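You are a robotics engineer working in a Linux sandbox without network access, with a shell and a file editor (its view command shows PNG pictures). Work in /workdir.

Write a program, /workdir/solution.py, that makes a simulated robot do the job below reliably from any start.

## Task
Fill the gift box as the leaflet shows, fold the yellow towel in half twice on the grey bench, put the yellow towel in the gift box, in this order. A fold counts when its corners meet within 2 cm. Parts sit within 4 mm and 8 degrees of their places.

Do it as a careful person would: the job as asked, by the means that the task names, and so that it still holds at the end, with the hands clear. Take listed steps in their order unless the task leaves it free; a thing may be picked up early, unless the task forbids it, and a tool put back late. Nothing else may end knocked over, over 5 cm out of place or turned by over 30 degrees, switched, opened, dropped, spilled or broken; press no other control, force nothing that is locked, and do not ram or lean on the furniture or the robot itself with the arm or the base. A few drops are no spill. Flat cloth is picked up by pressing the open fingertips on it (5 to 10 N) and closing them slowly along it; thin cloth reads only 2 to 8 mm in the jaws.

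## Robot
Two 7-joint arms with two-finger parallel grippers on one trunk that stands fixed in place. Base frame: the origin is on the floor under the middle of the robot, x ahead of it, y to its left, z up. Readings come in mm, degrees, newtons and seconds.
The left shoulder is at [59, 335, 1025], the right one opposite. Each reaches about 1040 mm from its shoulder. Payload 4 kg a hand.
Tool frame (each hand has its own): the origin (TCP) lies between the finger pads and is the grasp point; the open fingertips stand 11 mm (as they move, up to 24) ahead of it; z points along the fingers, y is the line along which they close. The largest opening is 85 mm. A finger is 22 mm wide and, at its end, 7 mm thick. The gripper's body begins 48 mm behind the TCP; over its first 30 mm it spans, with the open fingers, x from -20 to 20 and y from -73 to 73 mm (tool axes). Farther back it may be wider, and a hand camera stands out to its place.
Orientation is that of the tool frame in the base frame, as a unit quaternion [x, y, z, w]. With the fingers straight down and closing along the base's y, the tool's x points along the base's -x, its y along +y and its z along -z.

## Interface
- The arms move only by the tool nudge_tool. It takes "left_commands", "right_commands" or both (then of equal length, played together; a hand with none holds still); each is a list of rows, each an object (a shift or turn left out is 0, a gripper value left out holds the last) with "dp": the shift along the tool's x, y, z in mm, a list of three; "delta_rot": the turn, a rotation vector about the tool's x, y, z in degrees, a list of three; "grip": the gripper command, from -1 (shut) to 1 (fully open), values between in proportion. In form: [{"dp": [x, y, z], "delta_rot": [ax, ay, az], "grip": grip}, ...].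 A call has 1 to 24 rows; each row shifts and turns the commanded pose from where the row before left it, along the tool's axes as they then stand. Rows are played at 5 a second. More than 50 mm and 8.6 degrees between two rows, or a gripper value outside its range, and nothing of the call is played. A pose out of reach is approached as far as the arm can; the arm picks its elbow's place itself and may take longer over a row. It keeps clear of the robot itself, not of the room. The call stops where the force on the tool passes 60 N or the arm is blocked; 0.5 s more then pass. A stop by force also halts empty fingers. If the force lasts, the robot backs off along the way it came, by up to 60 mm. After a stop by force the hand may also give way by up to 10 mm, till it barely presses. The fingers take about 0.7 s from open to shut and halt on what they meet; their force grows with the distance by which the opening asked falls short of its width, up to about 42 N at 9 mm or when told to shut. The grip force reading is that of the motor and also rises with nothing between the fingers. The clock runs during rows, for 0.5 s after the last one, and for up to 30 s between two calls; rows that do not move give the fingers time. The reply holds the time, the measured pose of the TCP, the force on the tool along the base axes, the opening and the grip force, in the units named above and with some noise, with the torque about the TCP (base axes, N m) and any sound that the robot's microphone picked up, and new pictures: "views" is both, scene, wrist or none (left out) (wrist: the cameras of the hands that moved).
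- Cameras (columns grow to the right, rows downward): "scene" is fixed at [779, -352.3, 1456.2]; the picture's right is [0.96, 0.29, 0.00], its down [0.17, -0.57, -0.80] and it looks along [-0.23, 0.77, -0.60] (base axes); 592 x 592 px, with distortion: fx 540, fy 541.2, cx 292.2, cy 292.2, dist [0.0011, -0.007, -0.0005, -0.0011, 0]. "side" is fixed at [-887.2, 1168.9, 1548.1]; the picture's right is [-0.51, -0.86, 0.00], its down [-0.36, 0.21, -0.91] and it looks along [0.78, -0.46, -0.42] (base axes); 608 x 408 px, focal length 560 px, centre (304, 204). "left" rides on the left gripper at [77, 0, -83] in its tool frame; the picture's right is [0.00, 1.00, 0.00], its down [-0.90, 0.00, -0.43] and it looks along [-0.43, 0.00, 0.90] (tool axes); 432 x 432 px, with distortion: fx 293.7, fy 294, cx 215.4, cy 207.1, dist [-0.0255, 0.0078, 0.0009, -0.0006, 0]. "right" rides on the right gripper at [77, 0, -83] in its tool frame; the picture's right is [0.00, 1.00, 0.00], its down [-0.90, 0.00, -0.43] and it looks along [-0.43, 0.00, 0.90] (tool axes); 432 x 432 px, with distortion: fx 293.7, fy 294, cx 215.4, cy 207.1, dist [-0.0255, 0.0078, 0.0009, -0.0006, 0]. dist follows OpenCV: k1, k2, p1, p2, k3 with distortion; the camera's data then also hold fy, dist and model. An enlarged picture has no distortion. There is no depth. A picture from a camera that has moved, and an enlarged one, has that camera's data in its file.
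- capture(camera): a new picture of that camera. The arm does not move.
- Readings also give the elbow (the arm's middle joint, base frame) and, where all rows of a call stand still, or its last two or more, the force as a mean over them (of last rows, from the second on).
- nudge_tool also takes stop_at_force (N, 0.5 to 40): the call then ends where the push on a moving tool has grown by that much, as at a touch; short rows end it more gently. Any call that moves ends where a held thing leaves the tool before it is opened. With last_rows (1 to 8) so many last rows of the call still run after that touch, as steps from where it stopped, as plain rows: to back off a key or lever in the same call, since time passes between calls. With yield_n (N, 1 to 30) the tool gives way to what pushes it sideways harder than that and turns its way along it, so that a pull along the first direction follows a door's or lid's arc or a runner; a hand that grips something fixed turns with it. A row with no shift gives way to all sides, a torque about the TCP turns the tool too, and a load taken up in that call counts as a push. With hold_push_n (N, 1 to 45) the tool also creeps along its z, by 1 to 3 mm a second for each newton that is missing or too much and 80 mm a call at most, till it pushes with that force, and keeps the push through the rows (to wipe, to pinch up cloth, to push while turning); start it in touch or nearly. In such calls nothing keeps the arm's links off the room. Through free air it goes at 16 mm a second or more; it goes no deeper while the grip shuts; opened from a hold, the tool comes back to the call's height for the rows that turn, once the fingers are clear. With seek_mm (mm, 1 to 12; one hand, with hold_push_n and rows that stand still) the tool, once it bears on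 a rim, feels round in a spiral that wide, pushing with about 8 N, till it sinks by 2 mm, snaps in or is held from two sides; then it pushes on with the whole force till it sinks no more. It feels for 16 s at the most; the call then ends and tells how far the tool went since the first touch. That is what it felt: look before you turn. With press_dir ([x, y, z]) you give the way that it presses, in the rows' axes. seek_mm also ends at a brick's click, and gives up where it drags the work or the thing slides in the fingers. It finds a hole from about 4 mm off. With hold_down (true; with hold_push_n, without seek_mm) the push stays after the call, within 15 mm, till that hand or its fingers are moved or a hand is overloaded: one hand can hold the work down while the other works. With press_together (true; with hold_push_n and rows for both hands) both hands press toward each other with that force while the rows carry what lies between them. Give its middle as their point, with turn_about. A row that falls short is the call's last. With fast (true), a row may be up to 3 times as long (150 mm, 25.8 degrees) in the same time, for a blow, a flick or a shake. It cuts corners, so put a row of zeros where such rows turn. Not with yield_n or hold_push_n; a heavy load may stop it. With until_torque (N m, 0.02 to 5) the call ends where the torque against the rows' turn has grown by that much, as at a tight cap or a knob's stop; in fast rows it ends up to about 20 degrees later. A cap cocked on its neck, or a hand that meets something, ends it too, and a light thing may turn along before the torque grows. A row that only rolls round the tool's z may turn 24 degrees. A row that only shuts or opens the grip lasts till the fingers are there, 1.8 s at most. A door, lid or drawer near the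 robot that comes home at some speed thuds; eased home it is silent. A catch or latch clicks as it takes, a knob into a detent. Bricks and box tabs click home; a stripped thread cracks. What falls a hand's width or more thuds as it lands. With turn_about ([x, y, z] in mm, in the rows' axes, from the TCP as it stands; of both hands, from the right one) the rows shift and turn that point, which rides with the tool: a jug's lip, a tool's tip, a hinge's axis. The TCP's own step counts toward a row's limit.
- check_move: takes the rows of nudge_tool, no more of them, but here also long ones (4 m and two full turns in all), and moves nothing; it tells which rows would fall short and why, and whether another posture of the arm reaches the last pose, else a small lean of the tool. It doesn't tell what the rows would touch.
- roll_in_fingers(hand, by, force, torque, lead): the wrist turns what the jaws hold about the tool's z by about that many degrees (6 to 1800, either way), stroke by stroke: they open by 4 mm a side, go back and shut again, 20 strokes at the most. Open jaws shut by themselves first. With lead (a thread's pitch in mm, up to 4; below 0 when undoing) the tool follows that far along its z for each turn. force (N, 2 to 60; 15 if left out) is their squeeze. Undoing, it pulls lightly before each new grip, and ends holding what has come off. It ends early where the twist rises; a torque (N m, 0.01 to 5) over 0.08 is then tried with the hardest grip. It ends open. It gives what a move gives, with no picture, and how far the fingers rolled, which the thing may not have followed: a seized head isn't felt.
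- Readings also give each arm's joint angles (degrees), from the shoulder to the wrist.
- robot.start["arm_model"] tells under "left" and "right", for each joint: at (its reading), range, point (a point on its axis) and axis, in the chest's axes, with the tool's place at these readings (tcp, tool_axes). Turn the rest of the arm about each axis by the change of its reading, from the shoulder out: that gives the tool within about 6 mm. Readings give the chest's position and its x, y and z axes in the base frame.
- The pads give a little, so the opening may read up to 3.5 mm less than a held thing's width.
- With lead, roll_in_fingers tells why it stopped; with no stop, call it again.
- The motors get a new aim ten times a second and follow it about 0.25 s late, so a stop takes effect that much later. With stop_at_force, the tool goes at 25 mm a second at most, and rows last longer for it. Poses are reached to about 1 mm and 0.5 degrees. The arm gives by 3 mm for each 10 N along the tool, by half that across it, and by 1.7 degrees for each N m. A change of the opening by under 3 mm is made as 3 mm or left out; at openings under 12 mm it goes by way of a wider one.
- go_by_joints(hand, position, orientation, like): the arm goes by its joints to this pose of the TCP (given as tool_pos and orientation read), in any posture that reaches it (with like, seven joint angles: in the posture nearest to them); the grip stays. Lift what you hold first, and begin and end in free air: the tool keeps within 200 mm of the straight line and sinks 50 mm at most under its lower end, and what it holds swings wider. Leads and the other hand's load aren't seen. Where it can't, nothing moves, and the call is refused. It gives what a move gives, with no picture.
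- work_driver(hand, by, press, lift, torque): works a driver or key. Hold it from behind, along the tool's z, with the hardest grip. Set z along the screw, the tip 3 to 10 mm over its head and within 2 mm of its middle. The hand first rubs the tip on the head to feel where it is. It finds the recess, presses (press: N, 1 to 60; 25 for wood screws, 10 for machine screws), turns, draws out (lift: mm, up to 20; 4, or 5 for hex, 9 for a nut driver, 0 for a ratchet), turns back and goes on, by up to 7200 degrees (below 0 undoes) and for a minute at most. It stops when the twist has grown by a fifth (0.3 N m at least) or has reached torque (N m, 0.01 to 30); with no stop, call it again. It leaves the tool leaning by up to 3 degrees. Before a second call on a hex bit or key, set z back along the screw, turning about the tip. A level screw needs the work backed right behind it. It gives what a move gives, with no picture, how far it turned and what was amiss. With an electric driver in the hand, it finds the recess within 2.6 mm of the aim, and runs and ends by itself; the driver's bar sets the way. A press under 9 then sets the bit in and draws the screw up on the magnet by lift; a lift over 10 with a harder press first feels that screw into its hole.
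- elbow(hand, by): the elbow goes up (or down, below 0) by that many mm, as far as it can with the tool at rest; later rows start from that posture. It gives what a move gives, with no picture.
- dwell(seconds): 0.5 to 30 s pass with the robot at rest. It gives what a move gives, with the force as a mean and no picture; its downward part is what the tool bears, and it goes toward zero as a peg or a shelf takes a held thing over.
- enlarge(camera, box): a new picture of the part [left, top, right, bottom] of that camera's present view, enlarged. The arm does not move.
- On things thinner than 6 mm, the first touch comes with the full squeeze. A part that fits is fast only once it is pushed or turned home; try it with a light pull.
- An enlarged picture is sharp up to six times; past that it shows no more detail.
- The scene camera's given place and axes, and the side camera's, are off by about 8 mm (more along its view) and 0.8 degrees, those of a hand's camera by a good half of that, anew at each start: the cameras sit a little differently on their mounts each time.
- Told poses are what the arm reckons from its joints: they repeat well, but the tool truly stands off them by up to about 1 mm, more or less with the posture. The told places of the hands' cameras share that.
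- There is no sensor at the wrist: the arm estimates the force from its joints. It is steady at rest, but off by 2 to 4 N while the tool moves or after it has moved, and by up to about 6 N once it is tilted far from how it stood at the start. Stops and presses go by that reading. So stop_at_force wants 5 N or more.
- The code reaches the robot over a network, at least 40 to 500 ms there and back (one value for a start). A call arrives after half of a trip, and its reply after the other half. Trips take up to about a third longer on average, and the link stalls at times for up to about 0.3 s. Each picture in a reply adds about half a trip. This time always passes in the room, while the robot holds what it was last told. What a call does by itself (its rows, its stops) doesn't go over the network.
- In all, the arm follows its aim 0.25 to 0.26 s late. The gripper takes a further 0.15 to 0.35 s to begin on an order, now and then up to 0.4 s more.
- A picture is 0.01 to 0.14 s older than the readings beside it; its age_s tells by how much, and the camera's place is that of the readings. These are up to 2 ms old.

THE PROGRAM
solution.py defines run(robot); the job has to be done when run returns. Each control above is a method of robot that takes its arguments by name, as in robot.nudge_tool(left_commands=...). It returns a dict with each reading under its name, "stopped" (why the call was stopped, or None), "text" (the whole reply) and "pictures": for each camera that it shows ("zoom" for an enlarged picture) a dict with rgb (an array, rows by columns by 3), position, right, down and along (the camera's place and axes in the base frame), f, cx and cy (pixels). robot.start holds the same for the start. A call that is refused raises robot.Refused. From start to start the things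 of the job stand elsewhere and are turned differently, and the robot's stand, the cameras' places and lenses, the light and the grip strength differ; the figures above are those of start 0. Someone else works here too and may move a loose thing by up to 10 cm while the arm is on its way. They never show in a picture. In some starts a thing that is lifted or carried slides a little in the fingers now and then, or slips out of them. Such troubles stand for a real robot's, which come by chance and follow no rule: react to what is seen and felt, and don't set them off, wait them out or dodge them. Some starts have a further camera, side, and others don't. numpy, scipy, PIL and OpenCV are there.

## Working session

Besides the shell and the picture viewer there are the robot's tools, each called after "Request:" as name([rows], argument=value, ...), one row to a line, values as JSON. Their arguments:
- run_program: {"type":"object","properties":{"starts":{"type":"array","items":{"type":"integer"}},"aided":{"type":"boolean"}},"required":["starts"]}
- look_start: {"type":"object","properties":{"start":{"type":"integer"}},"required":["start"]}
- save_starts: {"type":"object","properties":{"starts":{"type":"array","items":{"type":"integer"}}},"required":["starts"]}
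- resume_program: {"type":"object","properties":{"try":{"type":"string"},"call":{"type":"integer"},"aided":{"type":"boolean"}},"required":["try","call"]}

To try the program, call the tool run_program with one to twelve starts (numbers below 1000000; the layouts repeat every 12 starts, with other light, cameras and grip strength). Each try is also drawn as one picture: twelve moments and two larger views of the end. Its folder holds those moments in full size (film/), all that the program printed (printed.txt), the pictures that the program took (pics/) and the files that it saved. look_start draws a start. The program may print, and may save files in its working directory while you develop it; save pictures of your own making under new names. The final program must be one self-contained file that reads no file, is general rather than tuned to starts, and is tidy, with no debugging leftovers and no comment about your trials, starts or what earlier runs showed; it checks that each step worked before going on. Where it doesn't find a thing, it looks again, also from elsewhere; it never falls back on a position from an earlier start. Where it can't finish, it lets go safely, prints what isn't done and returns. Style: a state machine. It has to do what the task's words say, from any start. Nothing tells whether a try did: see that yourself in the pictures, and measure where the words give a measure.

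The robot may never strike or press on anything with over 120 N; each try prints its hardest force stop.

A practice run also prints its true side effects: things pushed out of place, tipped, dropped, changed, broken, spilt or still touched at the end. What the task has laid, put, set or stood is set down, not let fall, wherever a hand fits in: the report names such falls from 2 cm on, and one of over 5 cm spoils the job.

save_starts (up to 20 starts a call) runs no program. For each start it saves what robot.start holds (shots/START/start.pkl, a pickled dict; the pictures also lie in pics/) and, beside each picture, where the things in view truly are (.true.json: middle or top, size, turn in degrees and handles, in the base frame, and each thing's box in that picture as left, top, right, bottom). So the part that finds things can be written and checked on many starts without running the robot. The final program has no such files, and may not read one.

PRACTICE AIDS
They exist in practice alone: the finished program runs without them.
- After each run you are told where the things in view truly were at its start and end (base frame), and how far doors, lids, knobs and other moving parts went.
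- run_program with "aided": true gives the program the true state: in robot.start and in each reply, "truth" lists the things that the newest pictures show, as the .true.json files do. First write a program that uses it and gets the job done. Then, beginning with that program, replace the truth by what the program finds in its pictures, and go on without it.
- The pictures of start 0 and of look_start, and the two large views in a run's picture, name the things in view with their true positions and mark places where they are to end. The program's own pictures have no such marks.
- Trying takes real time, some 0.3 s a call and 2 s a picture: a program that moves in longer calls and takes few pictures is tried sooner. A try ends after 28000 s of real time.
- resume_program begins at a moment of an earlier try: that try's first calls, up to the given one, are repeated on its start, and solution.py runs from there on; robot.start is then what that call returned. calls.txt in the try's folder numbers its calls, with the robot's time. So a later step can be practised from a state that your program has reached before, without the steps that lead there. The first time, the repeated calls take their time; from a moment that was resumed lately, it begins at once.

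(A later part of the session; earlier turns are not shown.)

```bash
cd /workdir/dev; cat m_part.py
```

```text
# ---------------------------------------------------------------- solids

class Solid:
    """A block about its middle or, with `foot` (its lower diameter), a round body that may have a `bore` in its top."""

    def __init__(self, size, foot=None, bore=None, bevel=0.0):
        self.half, self.foot, self.bore, self.bevel = np.array(size, float) / 2, foot, bore, bevel

    def radius(self, z):
        return self.half[0] + (self.foot / 2 - self.half[0]) * np.clip(0.5 - z / (2 * self.half[2]), 0, 1)

    def distance(self, q):
        """How far these points, in the solid's own frame, are outside it."""
        if self.foot:
            d = np.stack([np.hypot(q[..., 0], q[..., 1]) - self.radius(q[..., 2]), np.abs(q[..., 2]) - self.half[2]], axis=-1)
        else:
            d = np.abs(q) - self.half
        return np.linalg.norm(np.maximum(d, 0), axis=-1) + np.minimum(d.max(axis=-1), 0)

    def skin(self, step, open_below=False):
        """Points spread evenly over the surface, and at each the outward normal times the area it stands for."""
        def spread(low, high, shift=0.5):
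            count = max(1, round((high - low) / step))
            return low + (np.arange(count) + shift) * (high - low) / count, (high - low) / count

        points, areas, h = [], [], self.half
        if self.foot:
            heights, dz = spread(-h[2], h[2])
            rings = [(self.radius(z), z, dz, 0.0) for z in heights]
            for end in (-1, 1)[open_below:]:
                radii, dr = spread(0, self.radius(end * h[2]))
                rings += [(r, end * h[2], 0.0, end * dr) for r in radii]
            for i, (r, z, side, face) in enumerate(rings):
                arcs, ds = spread(0, 2 * math.pi * r, 0.618 * i % 1)
                out = np.column_stack([np.cos(arcs / r), np.sin(arcs / r), 0 * arcs])
                points.append(r * out + z * UP)
                areas.append(ds * (side * (out - UP * (h[0] - self.foot / 2) / (2 * h[2])) + face * UP))
        else:
            for i, j, k in ((0, 1, 2), (1, 2, 0), (2, 0, 1)):
                (u, du), (v, dv) = spread(-h[j], h[j]), spread(-h[k], h[k])
                for end in (-1, 1):
                    face = np.full((len(u) * len(v), 3), end * h[i])
                    face[:, j], face[:, k] = np.repeat(u, len(v)), np.tile(v, len(u))
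                    points.append(face), areas.append(np.tile(np.eye(3)[i] * end * du * dv, (len(face), 1)))
        return np.vstack(points).astype(np.float32), np.vstack(areas).astype(np.float32)

    def edges(self, eye, open_below=False):
        """Points on the edges and outlines that show from the eye, and the way these run there."""
        h, t, lines = self.half, np.linspace(-0.85, 0.85, 14), []
        if self.foot:
            out = np.array([heading(a) for a in range(0, 360, 10)])
            for end in (-1, 1):
                rim = (self.radius(end * h[2]) - self.bevel) * out + end * (h[2] - self.bevel) * UP
                shows = (((eye - rim) * out).sum(axis=1) > 0) | (end * eye[2] > h[2] and not (open_below and end < 0))
                lines.append((rim[shows], np.cross(UP, out[shows])))
            if self.bore and eye[2] > h[2]:
                lines.append((self.bore / 2 * out + h[2] * UP, np.cross(UP, out)))
            ratio = (h[0] + (h[0] - self.foot / 2) * (eye[2] - h[2]) / (2 * h[2])) / max(math.hypot(*eye[:2]), 1e-6)
            for side in (-1, 1) if abs(ratio) < 0.9 else ():
                way = heading(azimuth(eye) + side * math.degrees(math.acos(ratio)))
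                lines.append((np.outer(self.radius(t * h[2]), way) + np.outer(t * h[2], UP), np.tile(UP, (len(t), 1))))
        else:
            for i, j, k in ((0, 1, 2), (1, 2, 0), (2, 0, 1)):
                for a, b in ((-1, -1), (1, -1), (1, 1), (-1, 1)):
                    if a * eye[j] > h[j] or b * eye[k] > h[k]:
                        points = np.zeros((len(t), 3))
                        points[:, i], points[:, j], points[:, k] = t * h[i], a * (h[j] - self.bevel), b * (h[k] - self.bevel)
                        lines.append((points, np.tile(np.eye(3)[i], (len(t), 1))))
        return [np.vstack(column) for column in zip(*lines)]

    def corners(self):
        if self.foot:
            return np.array([heading(a) * self.radius(z) + z * UP for z in (-self.half[2], self.half[2]) for a in range(0, 360, 10)])
        return np.array([[a, b, c] for c in (-1, 1) for a, b in ((-1, -1), (1, -1), (1, 1), (-1, 1))]) * self.half


class Part:
    """One of the things for the box; `paint` is the piece of it that has its colour, with its middle `lift` mm up."""

    def __init__(self, colour, title, solid, paint=None, lift=0.0):
        self.colour, self.title, self.solid, self.paint, self.lift = colour, title, solid, paint or solid, lift
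        self.reversible = paint is None and solid.foot in (None, 2 * solid.half[0])
        step = math.sqrt(np.abs(self.paint.skin(3.0)[1]).sum()) / 30
        self.skins = [self.paint.skin(s, open_below=bool(paint)) for s in (2.0 * step, step)]
        self.sides = [column[np.abs(unit(self.skins[1][1])[:, 2]) < 0.5] for column in self.skins[1]]

    def edges(self, eye):
        points, ways = self.solid.edges(eye)
        if self.paint is self.solid:
            return points, ways
        cap, cap_ways = self.paint.edges(eye - self.lift * UP, open_below=True)
        body = points[:, 2] < self.lift - self.paint.half[2]
        return np.vstack([points[body], cap + self.lift * UP]), np.vstack([ways[body], cap_ways])


def face_paint_stick(colour):
    return Part(colour, f"{colour} face paint stick", Solid((19, 19, 70), 19, bevel=0.5), Solid((19, 19, 29), 19, bevel=0.5), 20.5)


# In the order in which the leaflet has them go in.
PARTS = [Part("green", "sticker roll", Solid((43, 43, 46), 43, 18)), Part("orange", "souvenir cup", Solid((42, 42, 62), 37.4, 36, 0.3)),
         Part("pink", "bead box", Solid((44, 20, 60), bevel=0.35)), Part("purple", "pin box", Solid((40, 30, 50), bevel=0.35)),
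         *map(face_paint_stick, ("blue", "red", "teal", "black"))]


# ---------------------------------------------------------------- seeing the parts

def painted(view, corner_sets, margin):
    """The pixels that these convex bodies cover, widened by `margin` pixels."""
    mask = np.zeros(view.rgb.shape[:2], np.uint8)
    for corners in corner_sets:
        hull = cv2.convexHull(np.clip(view.project(corners), -4000, 4000).round().astype(np.int32))
        cv2.fillConvexPoly(mask, hull, 1)
        cv2.polylines(mask, [hull], True, 1, 1 + 2 * round(margin))
    return mask > 0


@cached
def behind_fingers(view):
    if view.tool is None:
        return np.zeros(view.rgb.shape[:2], bool)
    return painted(view, [view.tool.apply(piece) for piece in finger_pieces(view.opening)], view.f[0] / 130)


@cached
def off_bench(view):
    """The pixels outside the bench's top, which is the largest patch of plain grey."""
    if view.whole:
        pixels = np.stack(np.meshgrid(*map(np.arange, view.size)), axis=-1)
        return sample(off_bench(view.whole).astype(np.float32), view.whole.project(view.pose.p + 1e4 * view.rays(pixels))) > 0.5
    _, saturation, value = shades(view)
    labels, _ = ndimage.label(ndimage.binary_opening((saturation < 0.2) & (value > 0.68), iterations=3))
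    patch = np.argwhere(labels == np.bincount(labels[labels > 0], minlength=1).argmax())[:, ::-1].astype(np.int32)
    return cv2.fillConvexPoly(np.ones(labels.shape, np.uint8), cv2.convexHull(patch), 0) > 0


@cached
def evidence(view, part):
    """1 where a pixel has the part's colour, -1 where it shows something behind it, near 0 where it cannot tell."""
    colour, gap = part.colour, 1 + 2 * round(part.paint.half.min() * view.f[0] / 1000)
    own = cv2.morphologyEx(tint(view, colour), cv2.MORPH_CLOSE, np.ones((gap, gap), np.uint8))
    others = [tint(view, other.colour) for other in PARTS if other.colour not in (colour, "black")]
    unsure = np.maximum.reduce([*others, ramp(0.33 - shades(view)[2], 0.1) * (colour != "black")])
    told = own - (1 - own) * (1 - 0.85 * unsure)
    if colour in ("black", "green"):
        told[off_bench(view)] = np.minimum(told[off_bench(view)], -0.05)
    told[behind_fingers(view)] = 0
    return told


def coverage(view, image, skin, p, R):
    """The image summed over the picture of this skin (in mm2) at each of these places; also the picture's whole area."""
    (points, areas), camera = skin, view.pose
    turned, middle = (camera.R.T @ R).astype(np.float32), camera.local(p).astype(np.float32)
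    q = points @ turned.transpose(0, 2, 1) + middle[:, None]
    depth = np.maximum(q[..., 2], 20)
    facing = -(np.einsum("mi,mij->mj", middle, turned) @ areas.T + (areas * points).sum(axis=1))
    pixels = q[..., :2] / depth[..., None] * view.f.astype(np.float32) + view.c.astype(np.float32)
    weight = np.maximum(facing, 0) * (np.median(depth[:, 0]) ** 2 / depth ** 3)
    return (weight * sample(image, pixels)).sum(axis=1), weight.sum(axis=1)


def scores(views, part, p, R, fine=True):
    """How much of the part's colour its painted piece covers at each of these places, less what else it covers."""
    return sum(coverage(view, evidence(view, part), part.skins[fine], p, R)[0] for view in views)


def agreement(view, part, pose):
    """The share of the part's painted piece that the view can tell about, and the share that shows its colour.

    The flat end of a black cap mirrors the light and tells nothing."""
    told, place = evidence(view, part), (pose.apply(part.lift * UP)[None], pose.R[None])
    skin = part.sides if part.colour == "black" else part.skins[1]
    seen, right = (coverage(view, image, skin, *place)[0][0] for image in (np.abs(told), np.maximum(told, 0)))
    area = coverage(view, told, part.skins[1], *place)[1][0]
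    return float(seen / area), float(right / area)


def settle(score, pose, shift, spin, rounds=9, count=54):
    """The best pose near this one by score(p, R, fine), with that score; `shift` (mm) and `spin` (deg) are the spreads by axis."""
    random, spread = np.random.default_rng(0), np.r_[np.broadcast_to(shift, 3), np.radians(np.broadcast_to(spin, 3))]
    mean, root = np.zeros(6), np.diag(spread)
    for i in range(rounds):
        x = mean + random.standard_normal((count, 6)) @ root.T
        best = x[np.argsort(-score(pose.p + x[:, :3], Rotation.from_rotvec(x[:, 3:]).as_matrix() @ pose.R, i > rounds / 2))[:count // 6]]
        scatter = 0.7 * (best - mean).T @ (best - mean) / len(best) + 0.3 * root @ root.T
        mean, root = best.mean(axis=0), np.linalg.cholesky(scatter + 1e-12 * np.eye(6))
    pose = pose.nudged(mean)
    return float(score(pose.p[None], pose.R[None], True)[0]), pose


def resting_turns(part):
    """The ways in which the part may stand or lie."""
    faces = [np.eye(3), turn([0, 1, 0], 90), turn([1, 0, 0], 90)]
    if part.solid.foot:
        return np.array([faces[0], *(turn(UP, a) @ turn([0, 1, 0], tilt) for tilt, step in ((20, 60), (90, 15)) for a in range(0, 360, step))])
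    return np.array([turn(UP, a) @ face for face in faces for a in range(0, 180, 15)])


def blobs(views, part, low, high, count=2):
    """The middles of the places within this region that have the part's colour in all views."""
    grid = np.stack(np.meshgrid(*(np.arange(a, b, 6.0) for a, b in zip(low, high)), indexing="ij"), axis=-1)
    votes = np.array([sample(evidence(view, part), view.project(grid)) for view in views])
    solid = ((np.maximum(votes, 0).sum(axis=0) > 1.3) & (votes.min(axis=0) > -0.5)) * votes.sum(axis=0)
    size = part.paint.half.mean() / 10
    score = ndimage.gaussian_filter(solid, size, mode="constant") - ndimage.gaussian_filter(solid, 2 * size, mode="constant")
    peaks = (score == ndimage.maximum_filter(score, 9)) & (score > 0.1)
    return grid[peaks][np.argsort(-score[peaks])[:count]]


def first_fits(views, part, middle):
    """Scores and poses of the painted piece near this point, with no guess at how it is turned."""
    turns = resting_turns(part)
    shifts = np.array([[x, y, z] for x in (-5, 0, 5) for y in (-5, 0, 5) for z in (-7, 0, 7)], float)
    rough = scores(views, part, np.tile(middle + shifts, (len(turns), 1)), np.repeat(turns, len(shifts), axis=0), False).reshape(len(turns), -1)
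    starts = []
    for i in np.argsort(-rough.max(axis=1)):
        if part.solid.foot:
            new = all(turns[i][:, 2] @ start.R[:, 2] < 0.8 for start in starts)
        else:
            new = all(np.abs(np.diag(turns[i].T @ start.R)).min() < 0.8 for start in starts)
        if new and len(starts) < 5:
            starts.append(Pose(middle + shifts[rough[i].argmax()], turns[i]))
    return [settle(functools.partial(scores, views, part), start, 3.5, 8.0) for start in starts]


@cached
def log_colour(view):
    return np.log(balanced(view) + 25).astype(np.float32)


def edge_offsets(view, part, pose, reach):
    """The part's edge points in the view, the way across each edge, how far along that way it is seen, and how clearly."""
    points, ways = part.edges(pose.local(view.pose.p))
    points = pose.apply(points)
    across = unit(np.cross(points - view.pose.p, ways @ pose.R.T))
    t, step = np.linspace(-reach - 1, reach + 1, 41, retstep=True)
    pixels = view.project(points[:, None] + t[:, None] * across[:, None])
    change = np.linalg.norm(ndimage.gaussian_filter1d(sample(log_colour(view), pixels), 0.3 / step, axis=1, order=1), axis=2) / step
    rows, i = np.arange(len(points)), (change * np.exp(-0.5 * (t / reach) ** 2))[:, 3:-3].argmax(axis=1) + 3
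    a, b, c = change[rows, i - 1], change[rows, i], change[rows, i + 1]
    offsets = t[i] + step * np.clip((a - c) / np.minimum(2 * (a - 2 * b + c), -1e-6), -2, 2)
    shown = view.inside(pixels, 1).all(axis=1) & (sample(behind_fingers(view).astype(np.float32), pixels[:, 20:21])[:, 0] < 0.5)
    clarity = np.clip((b - 0.05) / 0.2, 0, 1) * np.where((b >= a) & (b >= c), 1.0, 0.3)
    return points[shown], across[shown], offsets[shown], clarity[shown]


def refine(views, part, pose, freedom, slack=1.0, reaches=(4.0, 3.0, 2.0, 1.5, 1.0, 0.7), start=()):
    """Fits the part's edges to the pictures; returns its pose and the share of its edge points that agree.

    The rows of `freedom` are the shifts (mm) and turns (rad) that are to be expected; each view may be off by `slack` mm."""
    count, x = len(freedom), np.zeros(len(freedom) + 3 * len(views))
    x[:len(start)] = start
    for reach in reaches:
        rows, offsets, weights, fitted = [], [], [], pose.nudged(x[:count] @ freedom)
        for i, view in enumerate(views):
            own = slice(count + 3 * i, count + 3 * i + 3)
            placed = fitted.shifted(slack * x[own])
            points, across, offset, weight = edge_offsets(view, part, placed, reach)
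            row = np.zeros((len(points), len(x)))
            row[:, :count], row[:, own] = np.hstack([across, np.cross(points - placed.p, across)]) @ freedom.T, slack * across
            rows.append(row), offsets.append(offset), weights.append(weight)
        J, offsets, weights, step = np.vstack(rows), np.concatenate(offsets), np.concatenate(weights), np.zeros(len(x))
        for softness in (0.8, 0.5, 0.3, 0.3):
            w = 2.0 * weights / (1 + ((offsets - J @ step) / (softness * reach)) ** 2)
            step = np.linalg.solve(J.T * w @ J + np.eye(len(x)), J.T * w @ offsets - x)
        x += step
    return pose.nudged(x[:count] @ freedom), float(weights[np.abs(offsets - J @ step) < 0.35].sum() / max(len(offsets), 30))


FREE = np.diag([5.0, 5.0, 5.0, 0.2, 0.2, 0.2])
SLIDING = FREE[[0, 1, 5]]
OVER = Pose([0, 0, 0], turn([1, 0, 0], 180))


def lowest(part, pose):
    return pose.apply(part.solid.corners())[:, 2].min()


def merit(views, part, pose):
    """From 0 to 2, how well the edges and the colour of a part at rest agree with the views; also the refined pose."""
    pose, edges = refine(views, part, pose, FREE)
    seen, right = np.sum([agreement(view, part, pose) for view in views], axis=0)
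    low, tilt = lowest(part, pose), angle_between(pose.R[:, 2], UP)
    unlikely = 0.05 * max(0.0, -4 - low) + np.clip(0.02 * (low - 13), 0, 0.2) + 0.15 * (30 < tilt < 70 or tilt > 110)
    return edges + right / max(seen, 1.6) - unlikely, pose


def best_fit(views, closeups, part, middle):
    """The merit and the pose of the part whose colour shows at this point."""
    fits = sorted(first_fits(views, part, middle), key=lambda fit: -fit[0])
    poses = [pose * Pose(-part.lift * UP) for score, pose in fits[:4] if score >= min(0.7 * fits[0][0], fits[0][0])]
    poses += [poses[0] * Pose(2 * part.lift * UP) * OVER] if part.solid.foot else []
    poses += [Pose(poses[0].p, frame(UP, np.cross(poses[0].R[:, 1], UP)))] if abs(poses[0].R[2, 2]) > 0.9 else []
    fits = [merit(closeups, part, pose) for pose in poses]
    note(part.colour, [round(float(f[0]), 2) for f in fits])  #D
    best, pose = max(fits, key=lambda fit: fit[0])
    return best, pose * OVER if part.reversible and pose.R[2, 2] < 0 else pose


def in_fingers(view, part, pose, way, doubt):
    """The pose of the held part, which may have slid this way and turned between the pads; `doubt` weighs against either."""
    closing, still = view.tool.R[:, 1], np.zeros(3)
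    freedom = np.array([[*5.0 * way, *still], [*0.04 * np.cross(closing, pose.p - view.tool.p), *0.04 * closing],
                        [*0.3 * np.cross(closing, way), *still], [*0.4 * closing, *still]])
    best, bar = pose, 0.35
    for loose, slides, swings in (((0.1, 0.05), [0], [0]), ((1, 0.1), range(-3, 4), [0]), ((1, 1), range(-3, 4), range(-6, 7, 2))):
        fits = [refine([view], part, pose, freedom * np.c_[[*loose, 1, 1]], 0.0, (3.0, 2.0, 1.2, 0.7), start)
                for start in itertools.product(slides, swings)]
        fit, edges = max(fits, key=lambda fit: fit[1] - 0.01 * norm(fit[0].p - pose.p) - 0.01 * turn_between(fit[0].R, pose.R))
        note('HOLD', f'{edges:.2f}', view.tool.R.T @ (fit.p - pose.p), turn_between(fit.R, pose.R), edges > bar)  #D
        best, bar = fit if edges > bar else best, max(bar, edges + doubt)
    return best


def is_gone(view, part, pose):
    seen, right = agreement(view, part, pose)
    return seen > 0.4 and right < 0.38 * seen


def lettering(views, part, pose):
    """How much more it looks as if a box's lettered end were its top than its bottom (mm2 of face in view)."""
    points, areas = part.skins[1]
    inner = (np.abs(points[:, :2]) < 0.75 * part.solid.half[:2]).all(axis=1)
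    total = 0.0
    for view in views:
        pale = ramp(0.3 - shades(view)[1], 0.1) * ~behind_fingers(view) - 0.1 * tint(view, part.colour)
        for end in (-1, 1):
            face = inner & (end * areas[:, 2] > 0)
            if end * unit(pose.local(view.pose.p))[2] > 0.25:
                total += 10 * end * coverage(view, pale.astype(np.float32), (points[face], areas[face]), pose.p[None], pose.R[None])[0][0]
    return total


def at_rest(views, part, pose):
    """The pose set exactly upright or flat, on the bench or the board, where it is nearly so."""
    if part.solid.foot and abs(pose.R[2, 2]) < 0.999:
        pose = Pose(pose.p, frame(pose.R[:, 2], -UP))
    axis = np.abs(pose.R[2]).argmax()
    up = pose.R[:, axis] * np.sign(pose.R[2, axis])
    tilt = angle_between(up, UP)
    if tilt < 3.0 and (axis == 2 or part.colour != "orange"):
        pose = Pose(pose.p, turn(np.cross(up, UP), tilt) @ pose.R)
    for floor in (0.0, BOARD_TOP):
        if abs(lowest(part, pose) - floor) < 3.5:
            return refine(views, part, pose.shifted((floor - lowest(part, pose)) * UP), SLIDING, reaches=(2.0, 1.0, 0.7))[0]
    return pose


# ---------------------------------------------------------------- seeing what else is in the way

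BOARD_TOP = 9.0


class Board:
    """The wooden board that the parts came on: a slab with four blocks."""

    pieces = [(Solid((130, 270, BOARD_TOP)), np.array([0, 0, BOARD_TOP / 2]))]
    pieces += [(Solid((32, 32, 14)), np.array([42.0, y, BOARD_TOP + 7])) for y in (-101.3, -33.8, 33.8, 101.3)]

    def edges(self, eye):
        found = [(solid.edges(eye - middle), middle) for solid, middle in self.pieces]
        return np.vstack([points + middle for (points, _), middle in found]), np.vstack([ways for (_, ways), _ in found])

    def find(self, views):
        def pattern(x, y):
            return 2.0 * ((np.abs(x) < 65) & (np.abs(y) < 135)) - ((np.abs(x) < 85) & (np.abs(y) < 155))

        score, pose = flat_matches(views[0], 2 * tint(views[0], "wood") - 1, BOARD_TOP, pattern)[0]
        fits = [refine(views, self, pose * Pose([0, 0, 0], turn(UP, a)), SLIDING, reaches=(7.0, 5.0, 3.0, 2.0)) for a in (0, 180)]
        note('BOARD', score, [round(f[1], 2) for f in fits])  #D
        return max(fits, key=lambda fit: fit[1])[0] if score > 22000 else None


def leaflet_obstacle(view):
    """A slab for the leaflet, which leans back from its lower edge at the back of the bench."""
    _, saturation, value = shades(view)
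    white = ndimage.binary_opening((value > 1.22) & (saturation < 0.15), iterations=2)
    points = view.on_level(np.argwhere(white)[:, ::-1], 0.0)
    points = points[(points[:, 1] > 330) & (points[:, 0] > -300)]
    if len(points) < 150:
        return []
    front = np.percentile(points[:, 1], 0.5)
    left = points[points[:, 1] < front + 60, 0].min()
    return [(Solid((450, 100, 330)), Pose([left + 215, front - 5, 0], turn([1, 0, 0], -30)) * Pose([0, 50, 150]))]


def heap_obstacle(view):
    """A block for the towel's heap."""
    try:
        ring = outline(view, 20.0)
    except Trouble:
        return []
    (x, y), size, yaw = cv2.minAreaRect(ring[:, :2].astype(np.float32))
    return [(Solid((size[0] - 15, size[1] - 15, 60)), Pose([x, y, 30], turn(UP, yaw)))]


def box_obstacles(box):
    pieces = [((101.2, 270, INSERT_TOP), -94.4, 0), ((290, 270, 4), 0, 0)]
    pieces += [wall for side in (-1, 1) for wall in (((3, 270, 36), side * 143.5, 0), ((290, 3, 36), 0, side * 133.5))]
    return [(Solid(size), box * Pose([x, y, size[2] / 2])) for size, x, y in pieces]
```

```bash
cd /workdir/dev; cat m_plan.py m_pack.py
```

```text
# ---------------------------------------------------------------- choosing a grasp

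CARRY_HEIGHT = 105.0


def spun(deg):
    return Pose([0, 0, 0], turn(UP, deg))


class Grasp:
    """A way to hold a part: the pads, tilted about their closing line, reach `down` from its top and `past` its axis."""

    def __init__(self, part, across, tilt, down, past):
        half, (cos, sin, _) = part.solid.half, heading(abs(tilt))
        self.tilt, self.down, self.past = tilt, down, past
        self.width = 2 * (half[0] if across else half[1])
        R = turn([0, 1, 0], tilt) @ np.diag([-1.0, 1.0, -1.0])
        tips = np.array([math.copysign(past - 11 * cos, -tilt), 0.0, half[2] - down + 11 * sin])
        axis = Pose(tips, R).local(np.outer(np.arange(-half[2], half[2]), UP))
        self.contact = int(((np.abs(axis[:, 0]) < 10) & (axis[:, 2] < -1) & (axis[:, 2] > -37)).sum())
        self.tool = spun(90 * across) * Pose(tips, R).backed(finger_reach(self.width))
        self.cost = 0.03 * abs(tilt) + 0.15 * max(0, 24 - self.contact) + 0.02 * abs(down - 30) + 0.01 * self.width


def grasps(part):
    found = [Grasp(part, across, tilt, down, past) for across in ((0,) if part.solid.foot else (0, 1)) for tilt in range(-90, 91, 15)
             for down in (20, 25, 32, 42) if down < 1.4 * part.solid.half[2] for past in ((11,) if tilt == 0 else (7.5, 12, 16))]
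    return [grasp for grasp in found if grasp.contact >= 10]


class Reach:
    """The hand's way straight down to a part and up again: the pose below, the one above, and the opening."""

    def __init__(self, pose, opening, rise):
        closing = pose.R[:, 1]
        self.pose, self.opening, self.way = pose, opening, unit(UP - closing * closing[2])
        self.above = self.raised(35).shifted((rise - 35) * UP)

    def raised(self, mm):
        return self.pose.shifted(mm * self.way)

    def clearance(self, obstacles, gap):
        for pose in (self.pose, self.raised(14), self.raised(30), self.raised(52)):
            if gap > 1:
                gap = clearance(pose.apply(hand_points(self.opening)), obstacles, gap)
        return gap


def best_reach(arm, part, tool, width, places, obstacles, margins, near=None):
    """The cheapest way to have the hand on the part at one of these places, as (cost, Reach, joint angles above it), or None.

    `tool` is the hand's pose in the part's frame; `margins` are the gaps beside the open fingers to try, with their costs."""
    options = []
    for place in places:
        pose = place * tool
        if pose.R[2, 2] > -0.25 or abs(pose.R[2, 1]) > 0.45:
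            continue
        rise = CARRY_HEIGHT - lowest(part, place)
        reach = Reach(pose, 0, rise)
        if max(arm.kin.span(pose), arm.kin.span(reach.above)) > 712:
            continue
        gap = clearance(pose.apply(hand_points(round(width))[:200]), obstacles)
        run = gap > 2 and arm.kin.follow([reach.above, pose], near)
        if run:
            options.append((0.02 * run[0] + 2 * abs(pose.R[2, 1]), gap, pose, rise, run[1][0]))
    best = None
    for cost, gap, pose, rise, joints in sorted(options, key=lambda option: option[0]):
        for margin, extra in margins:
            if best is None or cost + extra + tightness(gap) < best[0]:
                reach = Reach(pose, round(width + 2 * margin), rise)
                total = cost + extra + tightness(reach.clearance(obstacles, gap))
                if total < (best[0] if best else np.inf):
                    best = total, reach, joints
    return best


def tightness(gap):
    return 0.1 * max(0.0, 7.0 - gap) ** 2 if gap > 2 else np.inf


def alike(part, pose):
    """The poses in which the part looks the same as in this one."""
    return [pose * spun(a) for a in range(0, 360, 15 if part.solid.foot else 180)]


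class Move:
    """A plan to take a part from one pose to another."""

    def __init__(self, cost, grasp, take, put):
        self.cost, self.grasp, self.take, self.put = cost, grasp, take, put


def plan_put(arm, part, tool, width, goals, obstacles, near):
    return best_reach(arm, part, tool, width, goals, obstacles, ((4, 0.0),), near)


def plan_move(arm, part, choices, start, goals, obstacles):
    """The best Move, with one of these grasps, that takes the part from `start` to one of the goals; None if there is none."""
    best, starts = None, alike(part, start)
    for grasp in sorted(choices, key=lambda grasp: grasp.cost):
        if best and grasp.cost + 1.0 > best.cost:
            break
        take = best_reach(arm, part, grasp.tool, grasp.width, starts, obstacles, ((11, 0.0), (7, 0.6), (4, 2.0)))
        put = take and plan_put(arm, part, grasp.tool, grasp.width, goals, obstacles, take[2])
        if put and (best is None or grasp.cost + take[0] + put[0] < best.cost):
            best = Move(grasp.cost + take[0] + put[0], grasp, take[1], put[1])
    return best


def free_spots(near, obstacles, count=3):
    """Roomy places on the bench, well apart from each other."""
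    spots = np.array([[x, y, 10.0] for x in range(-400, 200, 20) for y in range(110, 310, 20)])
    room = np.min([solid.distance(pose.local(spots)) for solid, pose in obstacles], axis=0)
    spots = spots[np.argsort(0.08 * np.linalg.norm(spots - near, axis=1) - np.minimum(room, 80))]
    for _ in range(count):
        yield level(spots[0])
        spots = spots[np.linalg.norm(spots - spots[0], axis=1) > 90]


def resting_places(part, start, spot, lying):
    """The poses of the part at this spot of the bench: upright, or lying along the bench."""
    side = start.R[:, np.abs(start.R[2, :2]).argmax()]
    flat = frame(heading(0), UP) @ frame(UP, start.R.T @ side * np.sign(side[2] + 1e-6)).T
    turns = [turn(UP, a) @ flat for a in (-30, 0, 30, 150, 180, 210)] if lying else [turn(UP, a) for a in range(0, 360, 15)]
    return [Pose(spot - lowest(part, Pose([0, 0, 0], R)) * UP, R) for R in turns]


def plan_aside(arm, part, choices, start, obstacles):
    """A Move to a free spot of the bench, with the part upright if that can be done; None if there is none."""
    for lying in (False, True):
        moves = []
        for spot in free_spots(start.p, obstacles + [(part.solid, start)]):
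            moves += filter(None, [plan_move(arm, part, choices, start, resting_places(part, start, spot, lying), obstacles)])
            if moves and moves[-1].cost < 5.5:
                break
        if moves:
            return min(moves, key=lambda move: move.cost)
    return None


# ---------------------------------------------------------------- filling the box

RIGHT_PARKED = Pose([400.0, -350.0, 260.0], tool_down(75))
SURVEY_SIDES = (((-15, 18), (195, 18), (250, 20)), ((30, 22), (150, 22), (90, -15)))
# Where to try in turn, across and along the fingers' closing line, while a part comes down on its pocket's rim.
PROBES = [(0, 0), (0, 0), (1.5, 0), (-1.5, 0), (0, 1.4), (0, -1.4), (3, 0), (-3, 0), (1.8, 1.5), (-1.8, -1.5), (1.8, -1.5), (-1.8, 1.5), (4.5, 0), (-4.5, 0)]


class Packing:
    """The left hand's work on the parts, and what is known about the things on the bench."""

    def __init__(self, rig):
        self.rig, self.arm = rig, rig.left
        self.box = self.board = None
        self.leaflet, self.heap, self.loose, self.seated = [], [], {}, []
        self.part = self.held = self.width = None
        self.grasps = {part: grasps(part) for part in PARTS}

    def poses(self):
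        return {**self.loose, **{part: self.box * seat(part) for part in self.seated}}

    def obstacles(self, but=None):
        board = [(solid, self.board * Pose(middle)) for solid, middle in Board.pieces]
        heap = [(solid, pose) for solid, pose in self.heap if but not in self.loose or solid.distance(pose.local(self.loose[but].p)) > 15]
        others = [(part.solid, pose) for part, pose in self.poses().items() if part is not but]
        return self.leaflet + heap + board + box_obstacles(self.box) + others

    def next_part(self):
        return next((part for part in PARTS if part not in self.seated), None)

    # Looking

    def look_from(self, target, side, tilt, distance, arm=None):
        arm = arm or self.arm
        self.rig.travel(arm, viewpoint(arm, np.array(target, float), side, tilt, distance), opening=None if self.held else 85.0)
        return self.rig.look(arm.name, steady=True)

    def overview(self, x, y):
        return self.look_from([x, y, 0], 90, -17, 520)

    def see_board(self):
        return self.overview(self.board.p[0] if self.board else self.arm.kin.shoulder[0] - 75, 220)

    def in_view(self, view, box):
        """Which of the insert's edge points show, with neither the fingers nor a part before them."""
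        bodies = [(box * seat(part)).apply(np.maximum(part.solid.corners(), [-99, -99, POCKET_DEPTH - part.solid.half[2]]) * [1.04, 1.04, 1])
                  for part in self.seated]
        mask = behind_fingers(view) | painted(view, bodies, 1)
        if self.held:
            mask |= painted(view, [(view.tool * self.held).apply(self.part.solid.corners())], 5)
        pixels = view.project(box.apply(EDGE_POINTS))
        return view.inside(pixels, 6) & (sample(mask.astype(np.float32), pixels[None])[0] < 0.1)

    def find_box(self):
        for x, y in ([self.box.p[:2]] if self.box else []) + [(300, 230), (420, 200), (150, 200), (350, 120)]:
            view = self.overview(x, y)
            box = find_box(view, self.in_view, self.seated, self.box)
            if box:
                self.box = box
                note('BOX', box.p, azimuth(box.R[:, 0]))  #D
                return view
        raise Trouble("the gift box was not found")

    def see_box(self, reaches, least):
        """Corrects the box's pose from where the hand is; `least` is the share of its edges that has to agree."""
        view = self.rig.look("left", steady=True)
        box, share, count = fit_box([view], self.box, self.in_view, reaches=reaches)
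        note('SEEBOX', f'{share:.2f} of {count}', (box.p - self.box.p), azimuth(self.box.R.T @ box.R[:, 0]) * 10)  #D
        if count > 50 and share < least:
            raise Trouble("the box is not where it was")
        if share * count > 30 and share > 0.5:
            self.box = box
        return view

    def calibrate(self, arm):
        """Learns from views all round the insert how this hand's camera sits on its mount; returns the box's pose."""
        insert = self.box.apply([-92, 0, INSERT_TOP])
        outward = azimuth(insert - arm.kin.shoulder)
        views = [self.look_from(insert, outward + side, tilt, 380, arm) for side, tilt in ((90, -35), (90, 20), (0, -25), (-90, 20), (-90, -35))]
        box = fit_box(views, self.box, self.in_view, calibrate=True, reaches=(10.0, 6.0, 3.0, 1.5, 1.2))[0]
        shares = [fit_box([view], box, self.in_view, reaches=(1.5,))[1] for view in views]
        note('CALIB' if arm is self.arm else 'RCAL', np.round(shares, 2).tolist(), box.p, azimuth(box.R[:, 0]), views[0].mount[:3], np.degrees(views[0].mount[3:]) * 10)  #D
        if min(shares) < 0.3:
            views[0].mount[:] = 0
            raise Trouble("the views of the box do not agree")
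        return box

    def survey(self, parts, x, sides, overview=None, least=1.25):
        """Looks at the bench round x from three sides, and notes the poses of the parts that fit with at least this merit."""
        region = (x - 290, -50, 4), (x + 290, 440, 125)
        wholes, closeups = [overview or self.overview(x, 220)], {part: [] for part in parts}
        for side, tilt in sides:
            view = self.look_from([x, 190, 30], side, tilt, 400)
            wholes.append(view)
            for part in parts:
                for spot in blobs(wholes, part, *region, count=3 if part.colour == "black" else 1):
                    if view.inside(view.project(spot), 10):
                        closeups[part].append(self.rig.look_at("left", spot, 60))
        for part in parts:
            best = least, None, None
            for spot in blobs(wholes, part, *region, count=3):
                near = [view for view in closeups[part] if view.inside(view.project(spot), 70)]
                if len(near) > 1 and best[0] < 1.3:
                    best = max(best, (*best_fit(wholes, near, part, spot), near), key=lambda fit: fit[0])
            _, pose, near = best
            if pose:
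                self.note_part(part, at_rest(near, part, pose), near)
                note('PART', part.colour, best[0] * 100, self.poses()[part].p, self.poses()[part].R[:, 2] * 100, true_error(self.rig, part, self.poses()[part]))  #D
        return wholes

    def note_part(self, part, pose, views):
        """Notes a part as in its place or as loose. The top of a box is its lettered end."""
        there = (self.box * seat(part)).inverse() * pose
        if norm(there.p) < 9 and angle_between(there.R[:, 2], UP) < 12:
            self.seated.append(part)
        else:
            self.loose[part] = pose if part.solid.foot or lettering(views, part, pose) > 0 else pose * OVER

    def take_stock(self):
        """Finds the board, what else is in the way, and the parts whose places are not known."""
        def missing():
            return [part for part in PARTS if part not in self.poses()]

        view = self.see_board()
        x = view.on_level(view.c, 0)[0]
        self.loose = {part: pose for part, pose in self.loose.items() if not is_gone(view, part, pose)}
        wholes = self.survey(missing(), x, SURVEY_SIDES[0], view, 1.15) if missing() else [view]
        self.board = Board().find(wholes) or self.board
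        if self.board is None:
            raise Trouble("the board was not found")
        self.leaflet, self.heap = leaflet_obstacle(view) or self.leaflet, heap_obstacle(view) or self.heap
        for x, sides, least in ((x, 1, 1.15), (x + 280, 0, 1.25), (self.box.p[0], 0, 1.25), (x - 120, 1, 1.15),
                                (x + 280, 1, 1.15), (self.box.p[0] + 100, 1, 1.15), (x, 0, 1.0)):
            if self.next_part() in missing():
                self.survey(missing(), x, SURVEY_SIDES[sides], least=least)
        if self.next_part() in missing():
            raise Trouble(f"the {self.next_part().title} was not found")

    def check_box(self):
        """Looks again at the parts that were put in, closely at those that seem amiss."""
        view = self.find_box()
        doubtful = [part for part in self.seated if not self.sits(view, part)]
        self.seated = [part for part in self.seated if part not in doubtful]
        for sides in SURVEY_SIDES:
            doubtful = [part for part in doubtful if part not in self.poses()]
            if doubtful:
                self.survey(doubtful, self.box.apply([-92, 0, 0])[0], sides, view)

    def sits(self, view, part):
        pose = self.box * seat(part)
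        seen, edges = refine([view], part, pose, np.diag([0.5, 0.5, 4.0, 0.05, 0.05, 0.01]), 0.3, (4.0, 3.0, 2.0, 1.2))
        note('SITS', part.colour, np.round(agreement(view, part, pose), 2).tolist(), f'{edges:.2f}', seen.p - pose.p, turn_between(seen.R, pose.R))  #D
        return not is_gone(view, part, pose) and norm(seen.p - pose.p) < 11 and turn_between(seen.R, pose.R) < 12

    # Taking

    def plan(self, part):
        """What to move next so that this part can go in: a part, its Move, and whether that leads into the pocket."""
        pose, obstacles = self.loose[part], self.obstacles(part)
        direct = plan_move(self.arm, part, self.grasps[part], pose, alike(part, self.box * seat(part)), obstacles)
        if direct and direct.cost < 6.8:
            return part, direct, True
        aside = plan_aside(self.arm, part, self.grasps[part], pose, obstacles)
        if direct and (aside is None or aside.cost > direct.cost - 1):
            return part, direct, True
        if aside:
            return part, aside, False
        for other in sorted(self.loose, key=lambda other: norm(self.loose[other].p - pose.p))[1:4]:
            aside = plan_aside(self.arm, other, self.grasps[other], self.loose[other], self.obstacles(other))
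            if aside:
                return other, aside, False
        del self.loose[part]
        raise Trouble(f"the hand cannot get at the {part.title}")

    def shun(self, part, failed):
        """Makes grasps like one that has failed less likely to be chosen again."""
        for grasp in self.grasps[part]:
            grasp.cost += 1.0 * (abs(grasp.tilt - failed.tilt) < 20)

    def has_moved(self, view, part, pose):
        """Whether both the part's colour and, at a closer look, its edges are gone from its place."""
        return is_gone(view, part, pose) and refine([self.rig.look_at("left", pose.p, 48)], part, pose, 0.2 * SLIDING, slack=0.0)[1] < 0.25

    def check_loose(self):
        view = self.rig.look("left", steady=True)
        for part in [part for part, pose in self.loose.items() if self.has_moved(view, part, pose)]:
            del self.loose[part]
            raise Trouble(f"the {part.title} is not where it was")

    def take(self, part, move):
        """Grips the part as planned, if the last looks find all as it was, and lifts it."""
        rig, arm, reach, planned = self.rig, self.arm, move.take, self.loose[part]
        rig.travel(arm, reach.above, [reach.pose], opening=reach.opening)
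        self.check_loose()
        pose, edges = refine([rig.look_at("left", planned.p, 48)], part, planned, 0.5 * SLIDING, slack=0.0)
        note('TAKE', part.colour, f'cost {move.cost:.1f} tilt {move.grasp.tilt} down {move.grasp.down} open {reach.opening} edges {edges:.2f}', pose.p - planned.p, true_error(rig, part, pose))  #D
        if edges < 0.22:
            del self.loose[part]
            raise Trouble(f"the {part.title} is not where it was")
        reach = Reach(pose * planned.inverse() * reach.pose, reach.opening, (reach.above.p - reach.pose.p)[2])
        fingertips = reach.pose.apply(hand_points(reach.opening))[:, 2].min()
        rig.go({arm: [reach.raised(max(25, pose.apply(part.solid.corners())[:, 2].max() + 12 - fingertips))]}, speed=120.0)
        self.check_loose()
        del self.loose[part]
        if rig.move({arm: [reach.pose]}, speed=25.0, stop_at_force=7):
            raise Trouble(f"the fingers met something on their way to the {part.title}")
        rig.grip([arm], move.grasp.width - 5)
        note('GRIP', arm.width, 'for', move.grasp.width, arm.read('finger_force'), arm.force, arm.pose.p - reach.pose.p)  #D
        if not -3.8 < arm.width - move.grasp.width < 2:
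            rig.grip([arm], reach.opening)
            raise Trouble(f"the fingers did not close on the {part.title} as they should")
        self.part, self.width = part, move.grasp.width
        self.held = arm.pose.inverse() * pose.shifted(reach.pose.R[:, 1] * (reach.pose.R[:, 1] @ (arm.pose.p - reach.pose.p)))
        self.carry([reach.raised(35), reach.above], speed=100.0)

    def check_hold(self):
        if self.arm.width < self.width - 3.8:
            self.held = None
            raise Trouble(f"the {self.part.title} slipped from the fingers")

    def carry(self, poses, **options):
        why = self.rig.move({self.arm: poses}, **options)
        self.check_hold()
        if why:
            raise Trouble(f"the {self.part.title} could not be carried on ({why})")

    # Putting

    def see_hold(self, way, doubt):
        part, tool = self.part, self.arm.pose
        pose = tool * self.held
        seen = in_fingers(self.rig.look_at("left", pose.p, part.solid.half[2] + 16), part, pose, way, doubt)
        note('HELD prior', true_error(self.rig, part, pose), 'fit', true_error(self.rig, part, seen))  #D
        self.held = tool.inverse() * seen

    def way_to(self, goals):
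        """The hand's way to the best of these places for the held part and that place; None if there is none."""
        put = plan_put(self.arm, self.part, self.held.inverse(), self.width, goals, self.obstacles(), self.arm.joints)
        return put and put[1]

    def insert(self, reach, least):
        """Sets the held part into its pocket; `least` is the share of the box's edges that has to be where expected."""
        rig, arm, part = self.rig, self.arm, self.part
        goal = min(alike(part, seat(part)), key=lambda pose: turn_between(self.box.R @ pose.R, (reach.pose * self.held).R))
        if part.solid.foot:
            goal = Pose(goal.p, frame(UP, self.box.R.T @ (reach.pose * self.held).R[:, 0]))

        def over(height, probe=(0, 0)):
            pose = (self.box * goal * self.held.inverse()).shifted(height * UP)
            return pose.shifted(probe[0] * np.cross(pose.R[:, 1], UP) + probe[1] * pose.R[:, 1])

        def lower(probe):
            self.carry([over(POCKET_DEPTH + 5, probe)], speed=40.0)
            why = rig.move({arm: [over(-12, probe)]}, speed=14.0, stop_at_force=6)
            self.check_hold()
            note('IN', probe, why and why[:16], self.box.R.T @ (arm.pose.p - over(0).p), arm.force)  #D
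            return (arm.pose.p - over(0).p)[2]

        rig.travel(arm, reach.above, [reach.pose])
        self.check_hold()
        self.see_box((8.0, 4.0, 2.0, 1.2), least)
        self.see_hold(UP, 0.12)
        self.carry([over(POCKET_DEPTH + 55), over(POCKET_DEPTH + 14)], speed=70.0)
        self.see_box((3.0, 1.5, 1.0), 0.28)
        for probe in PROBES:
            height = lower(probe)
            if height < POCKET_DEPTH - 7:
                break
            if height > POCKET_DEPTH - 2:
                self.held = arm.pose.inverse() * (arm.pose * self.held).shifted((POCKET_DEPTH - height) * UP)
            self.carry([arm.pose.shifted(10 * UP)], speed=40.0)
            self.see_box((3.0, 1.5, 1.0), 0.28)
            self.see_hold(np.cross(arm.pose.R[:, 1], UP), 0.04)
        else:
            self.carry([over(POCKET_DEPTH + 70)], speed=70.0)
            raise Trouble(f"the {part.title} does not go into its pocket")
        self.release(reach.opening)
        self.seated.append(part)
        if not self.sits(self.see_box((3.0, 1.5, 1.0), 0.0), part):
            self.check_box()

    def release(self, opening):
        reach = Reach(self.arm.pose, opening, 90)
        self.rig.grip([self.arm], opening)
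        self.held = None
        self.rig.move({self.arm: [reach.raised(35), reach.above]}, speed=100.0)

    def set_aside(self, reach):
        """Sets the held part down on the bench."""
        rig, arm, goal = self.rig, self.arm, reach.pose * self.held
        rig.travel(arm, reach.above, [reach.pose])
        self.check_hold()
        rig.look("left", steady=True)
        self.see_hold(goal.R[:, 2], 0.12)
        pose = goal * self.held.inverse()
        self.carry([pose.shifted(18 * UP)], speed=80.0)
        why = rig.move({arm: [pose.shifted(-10 * UP)]}, speed=14.0, stop_at_force=5)
        note('ASIDE', why and why[:16], arm.pose.p - pose.p, arm.force)  #D
        self.loose[self.part] = goal
        self.release(reach.opening)

    def put_down(self):
        """Frees the hand of the part it holds, at any free spot."""
        pose = self.arm.pose * self.held
        for lying in (False, True):
            for spot in free_spots(pose.p, self.obstacles()):
                reach = self.way_to(resting_places(self.part, pose, spot, lying))
                if reach:
                    return self.set_aside(reach)
        return self.lower_here()

    def lower_here(self):
        """Lowers the held part straight down over the bench until it bears, and lets go."""
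        pose = self.arm.pose * self.held
        self.rig.move({self.arm: [self.arm.pose.shifted(max(0.0, 60 - pose.p[1]) * heading(90))]}, speed=80.0)
        self.rig.move({self.arm: [self.arm.pose.shifted(-pose.p[2] * UP)]}, speed=20.0, stop_at_force=5)
        self.release(self.width + 12)

    def back_off(self):
        """Lifts the hand straight out from among the things."""
        if self.arm.pose.p[2] < 150:
            reach = Reach(self.arm.pose, 0, 90)
            self.rig.move({self.arm: [reach.raised(35), reach.above]}, speed=80.0)
```

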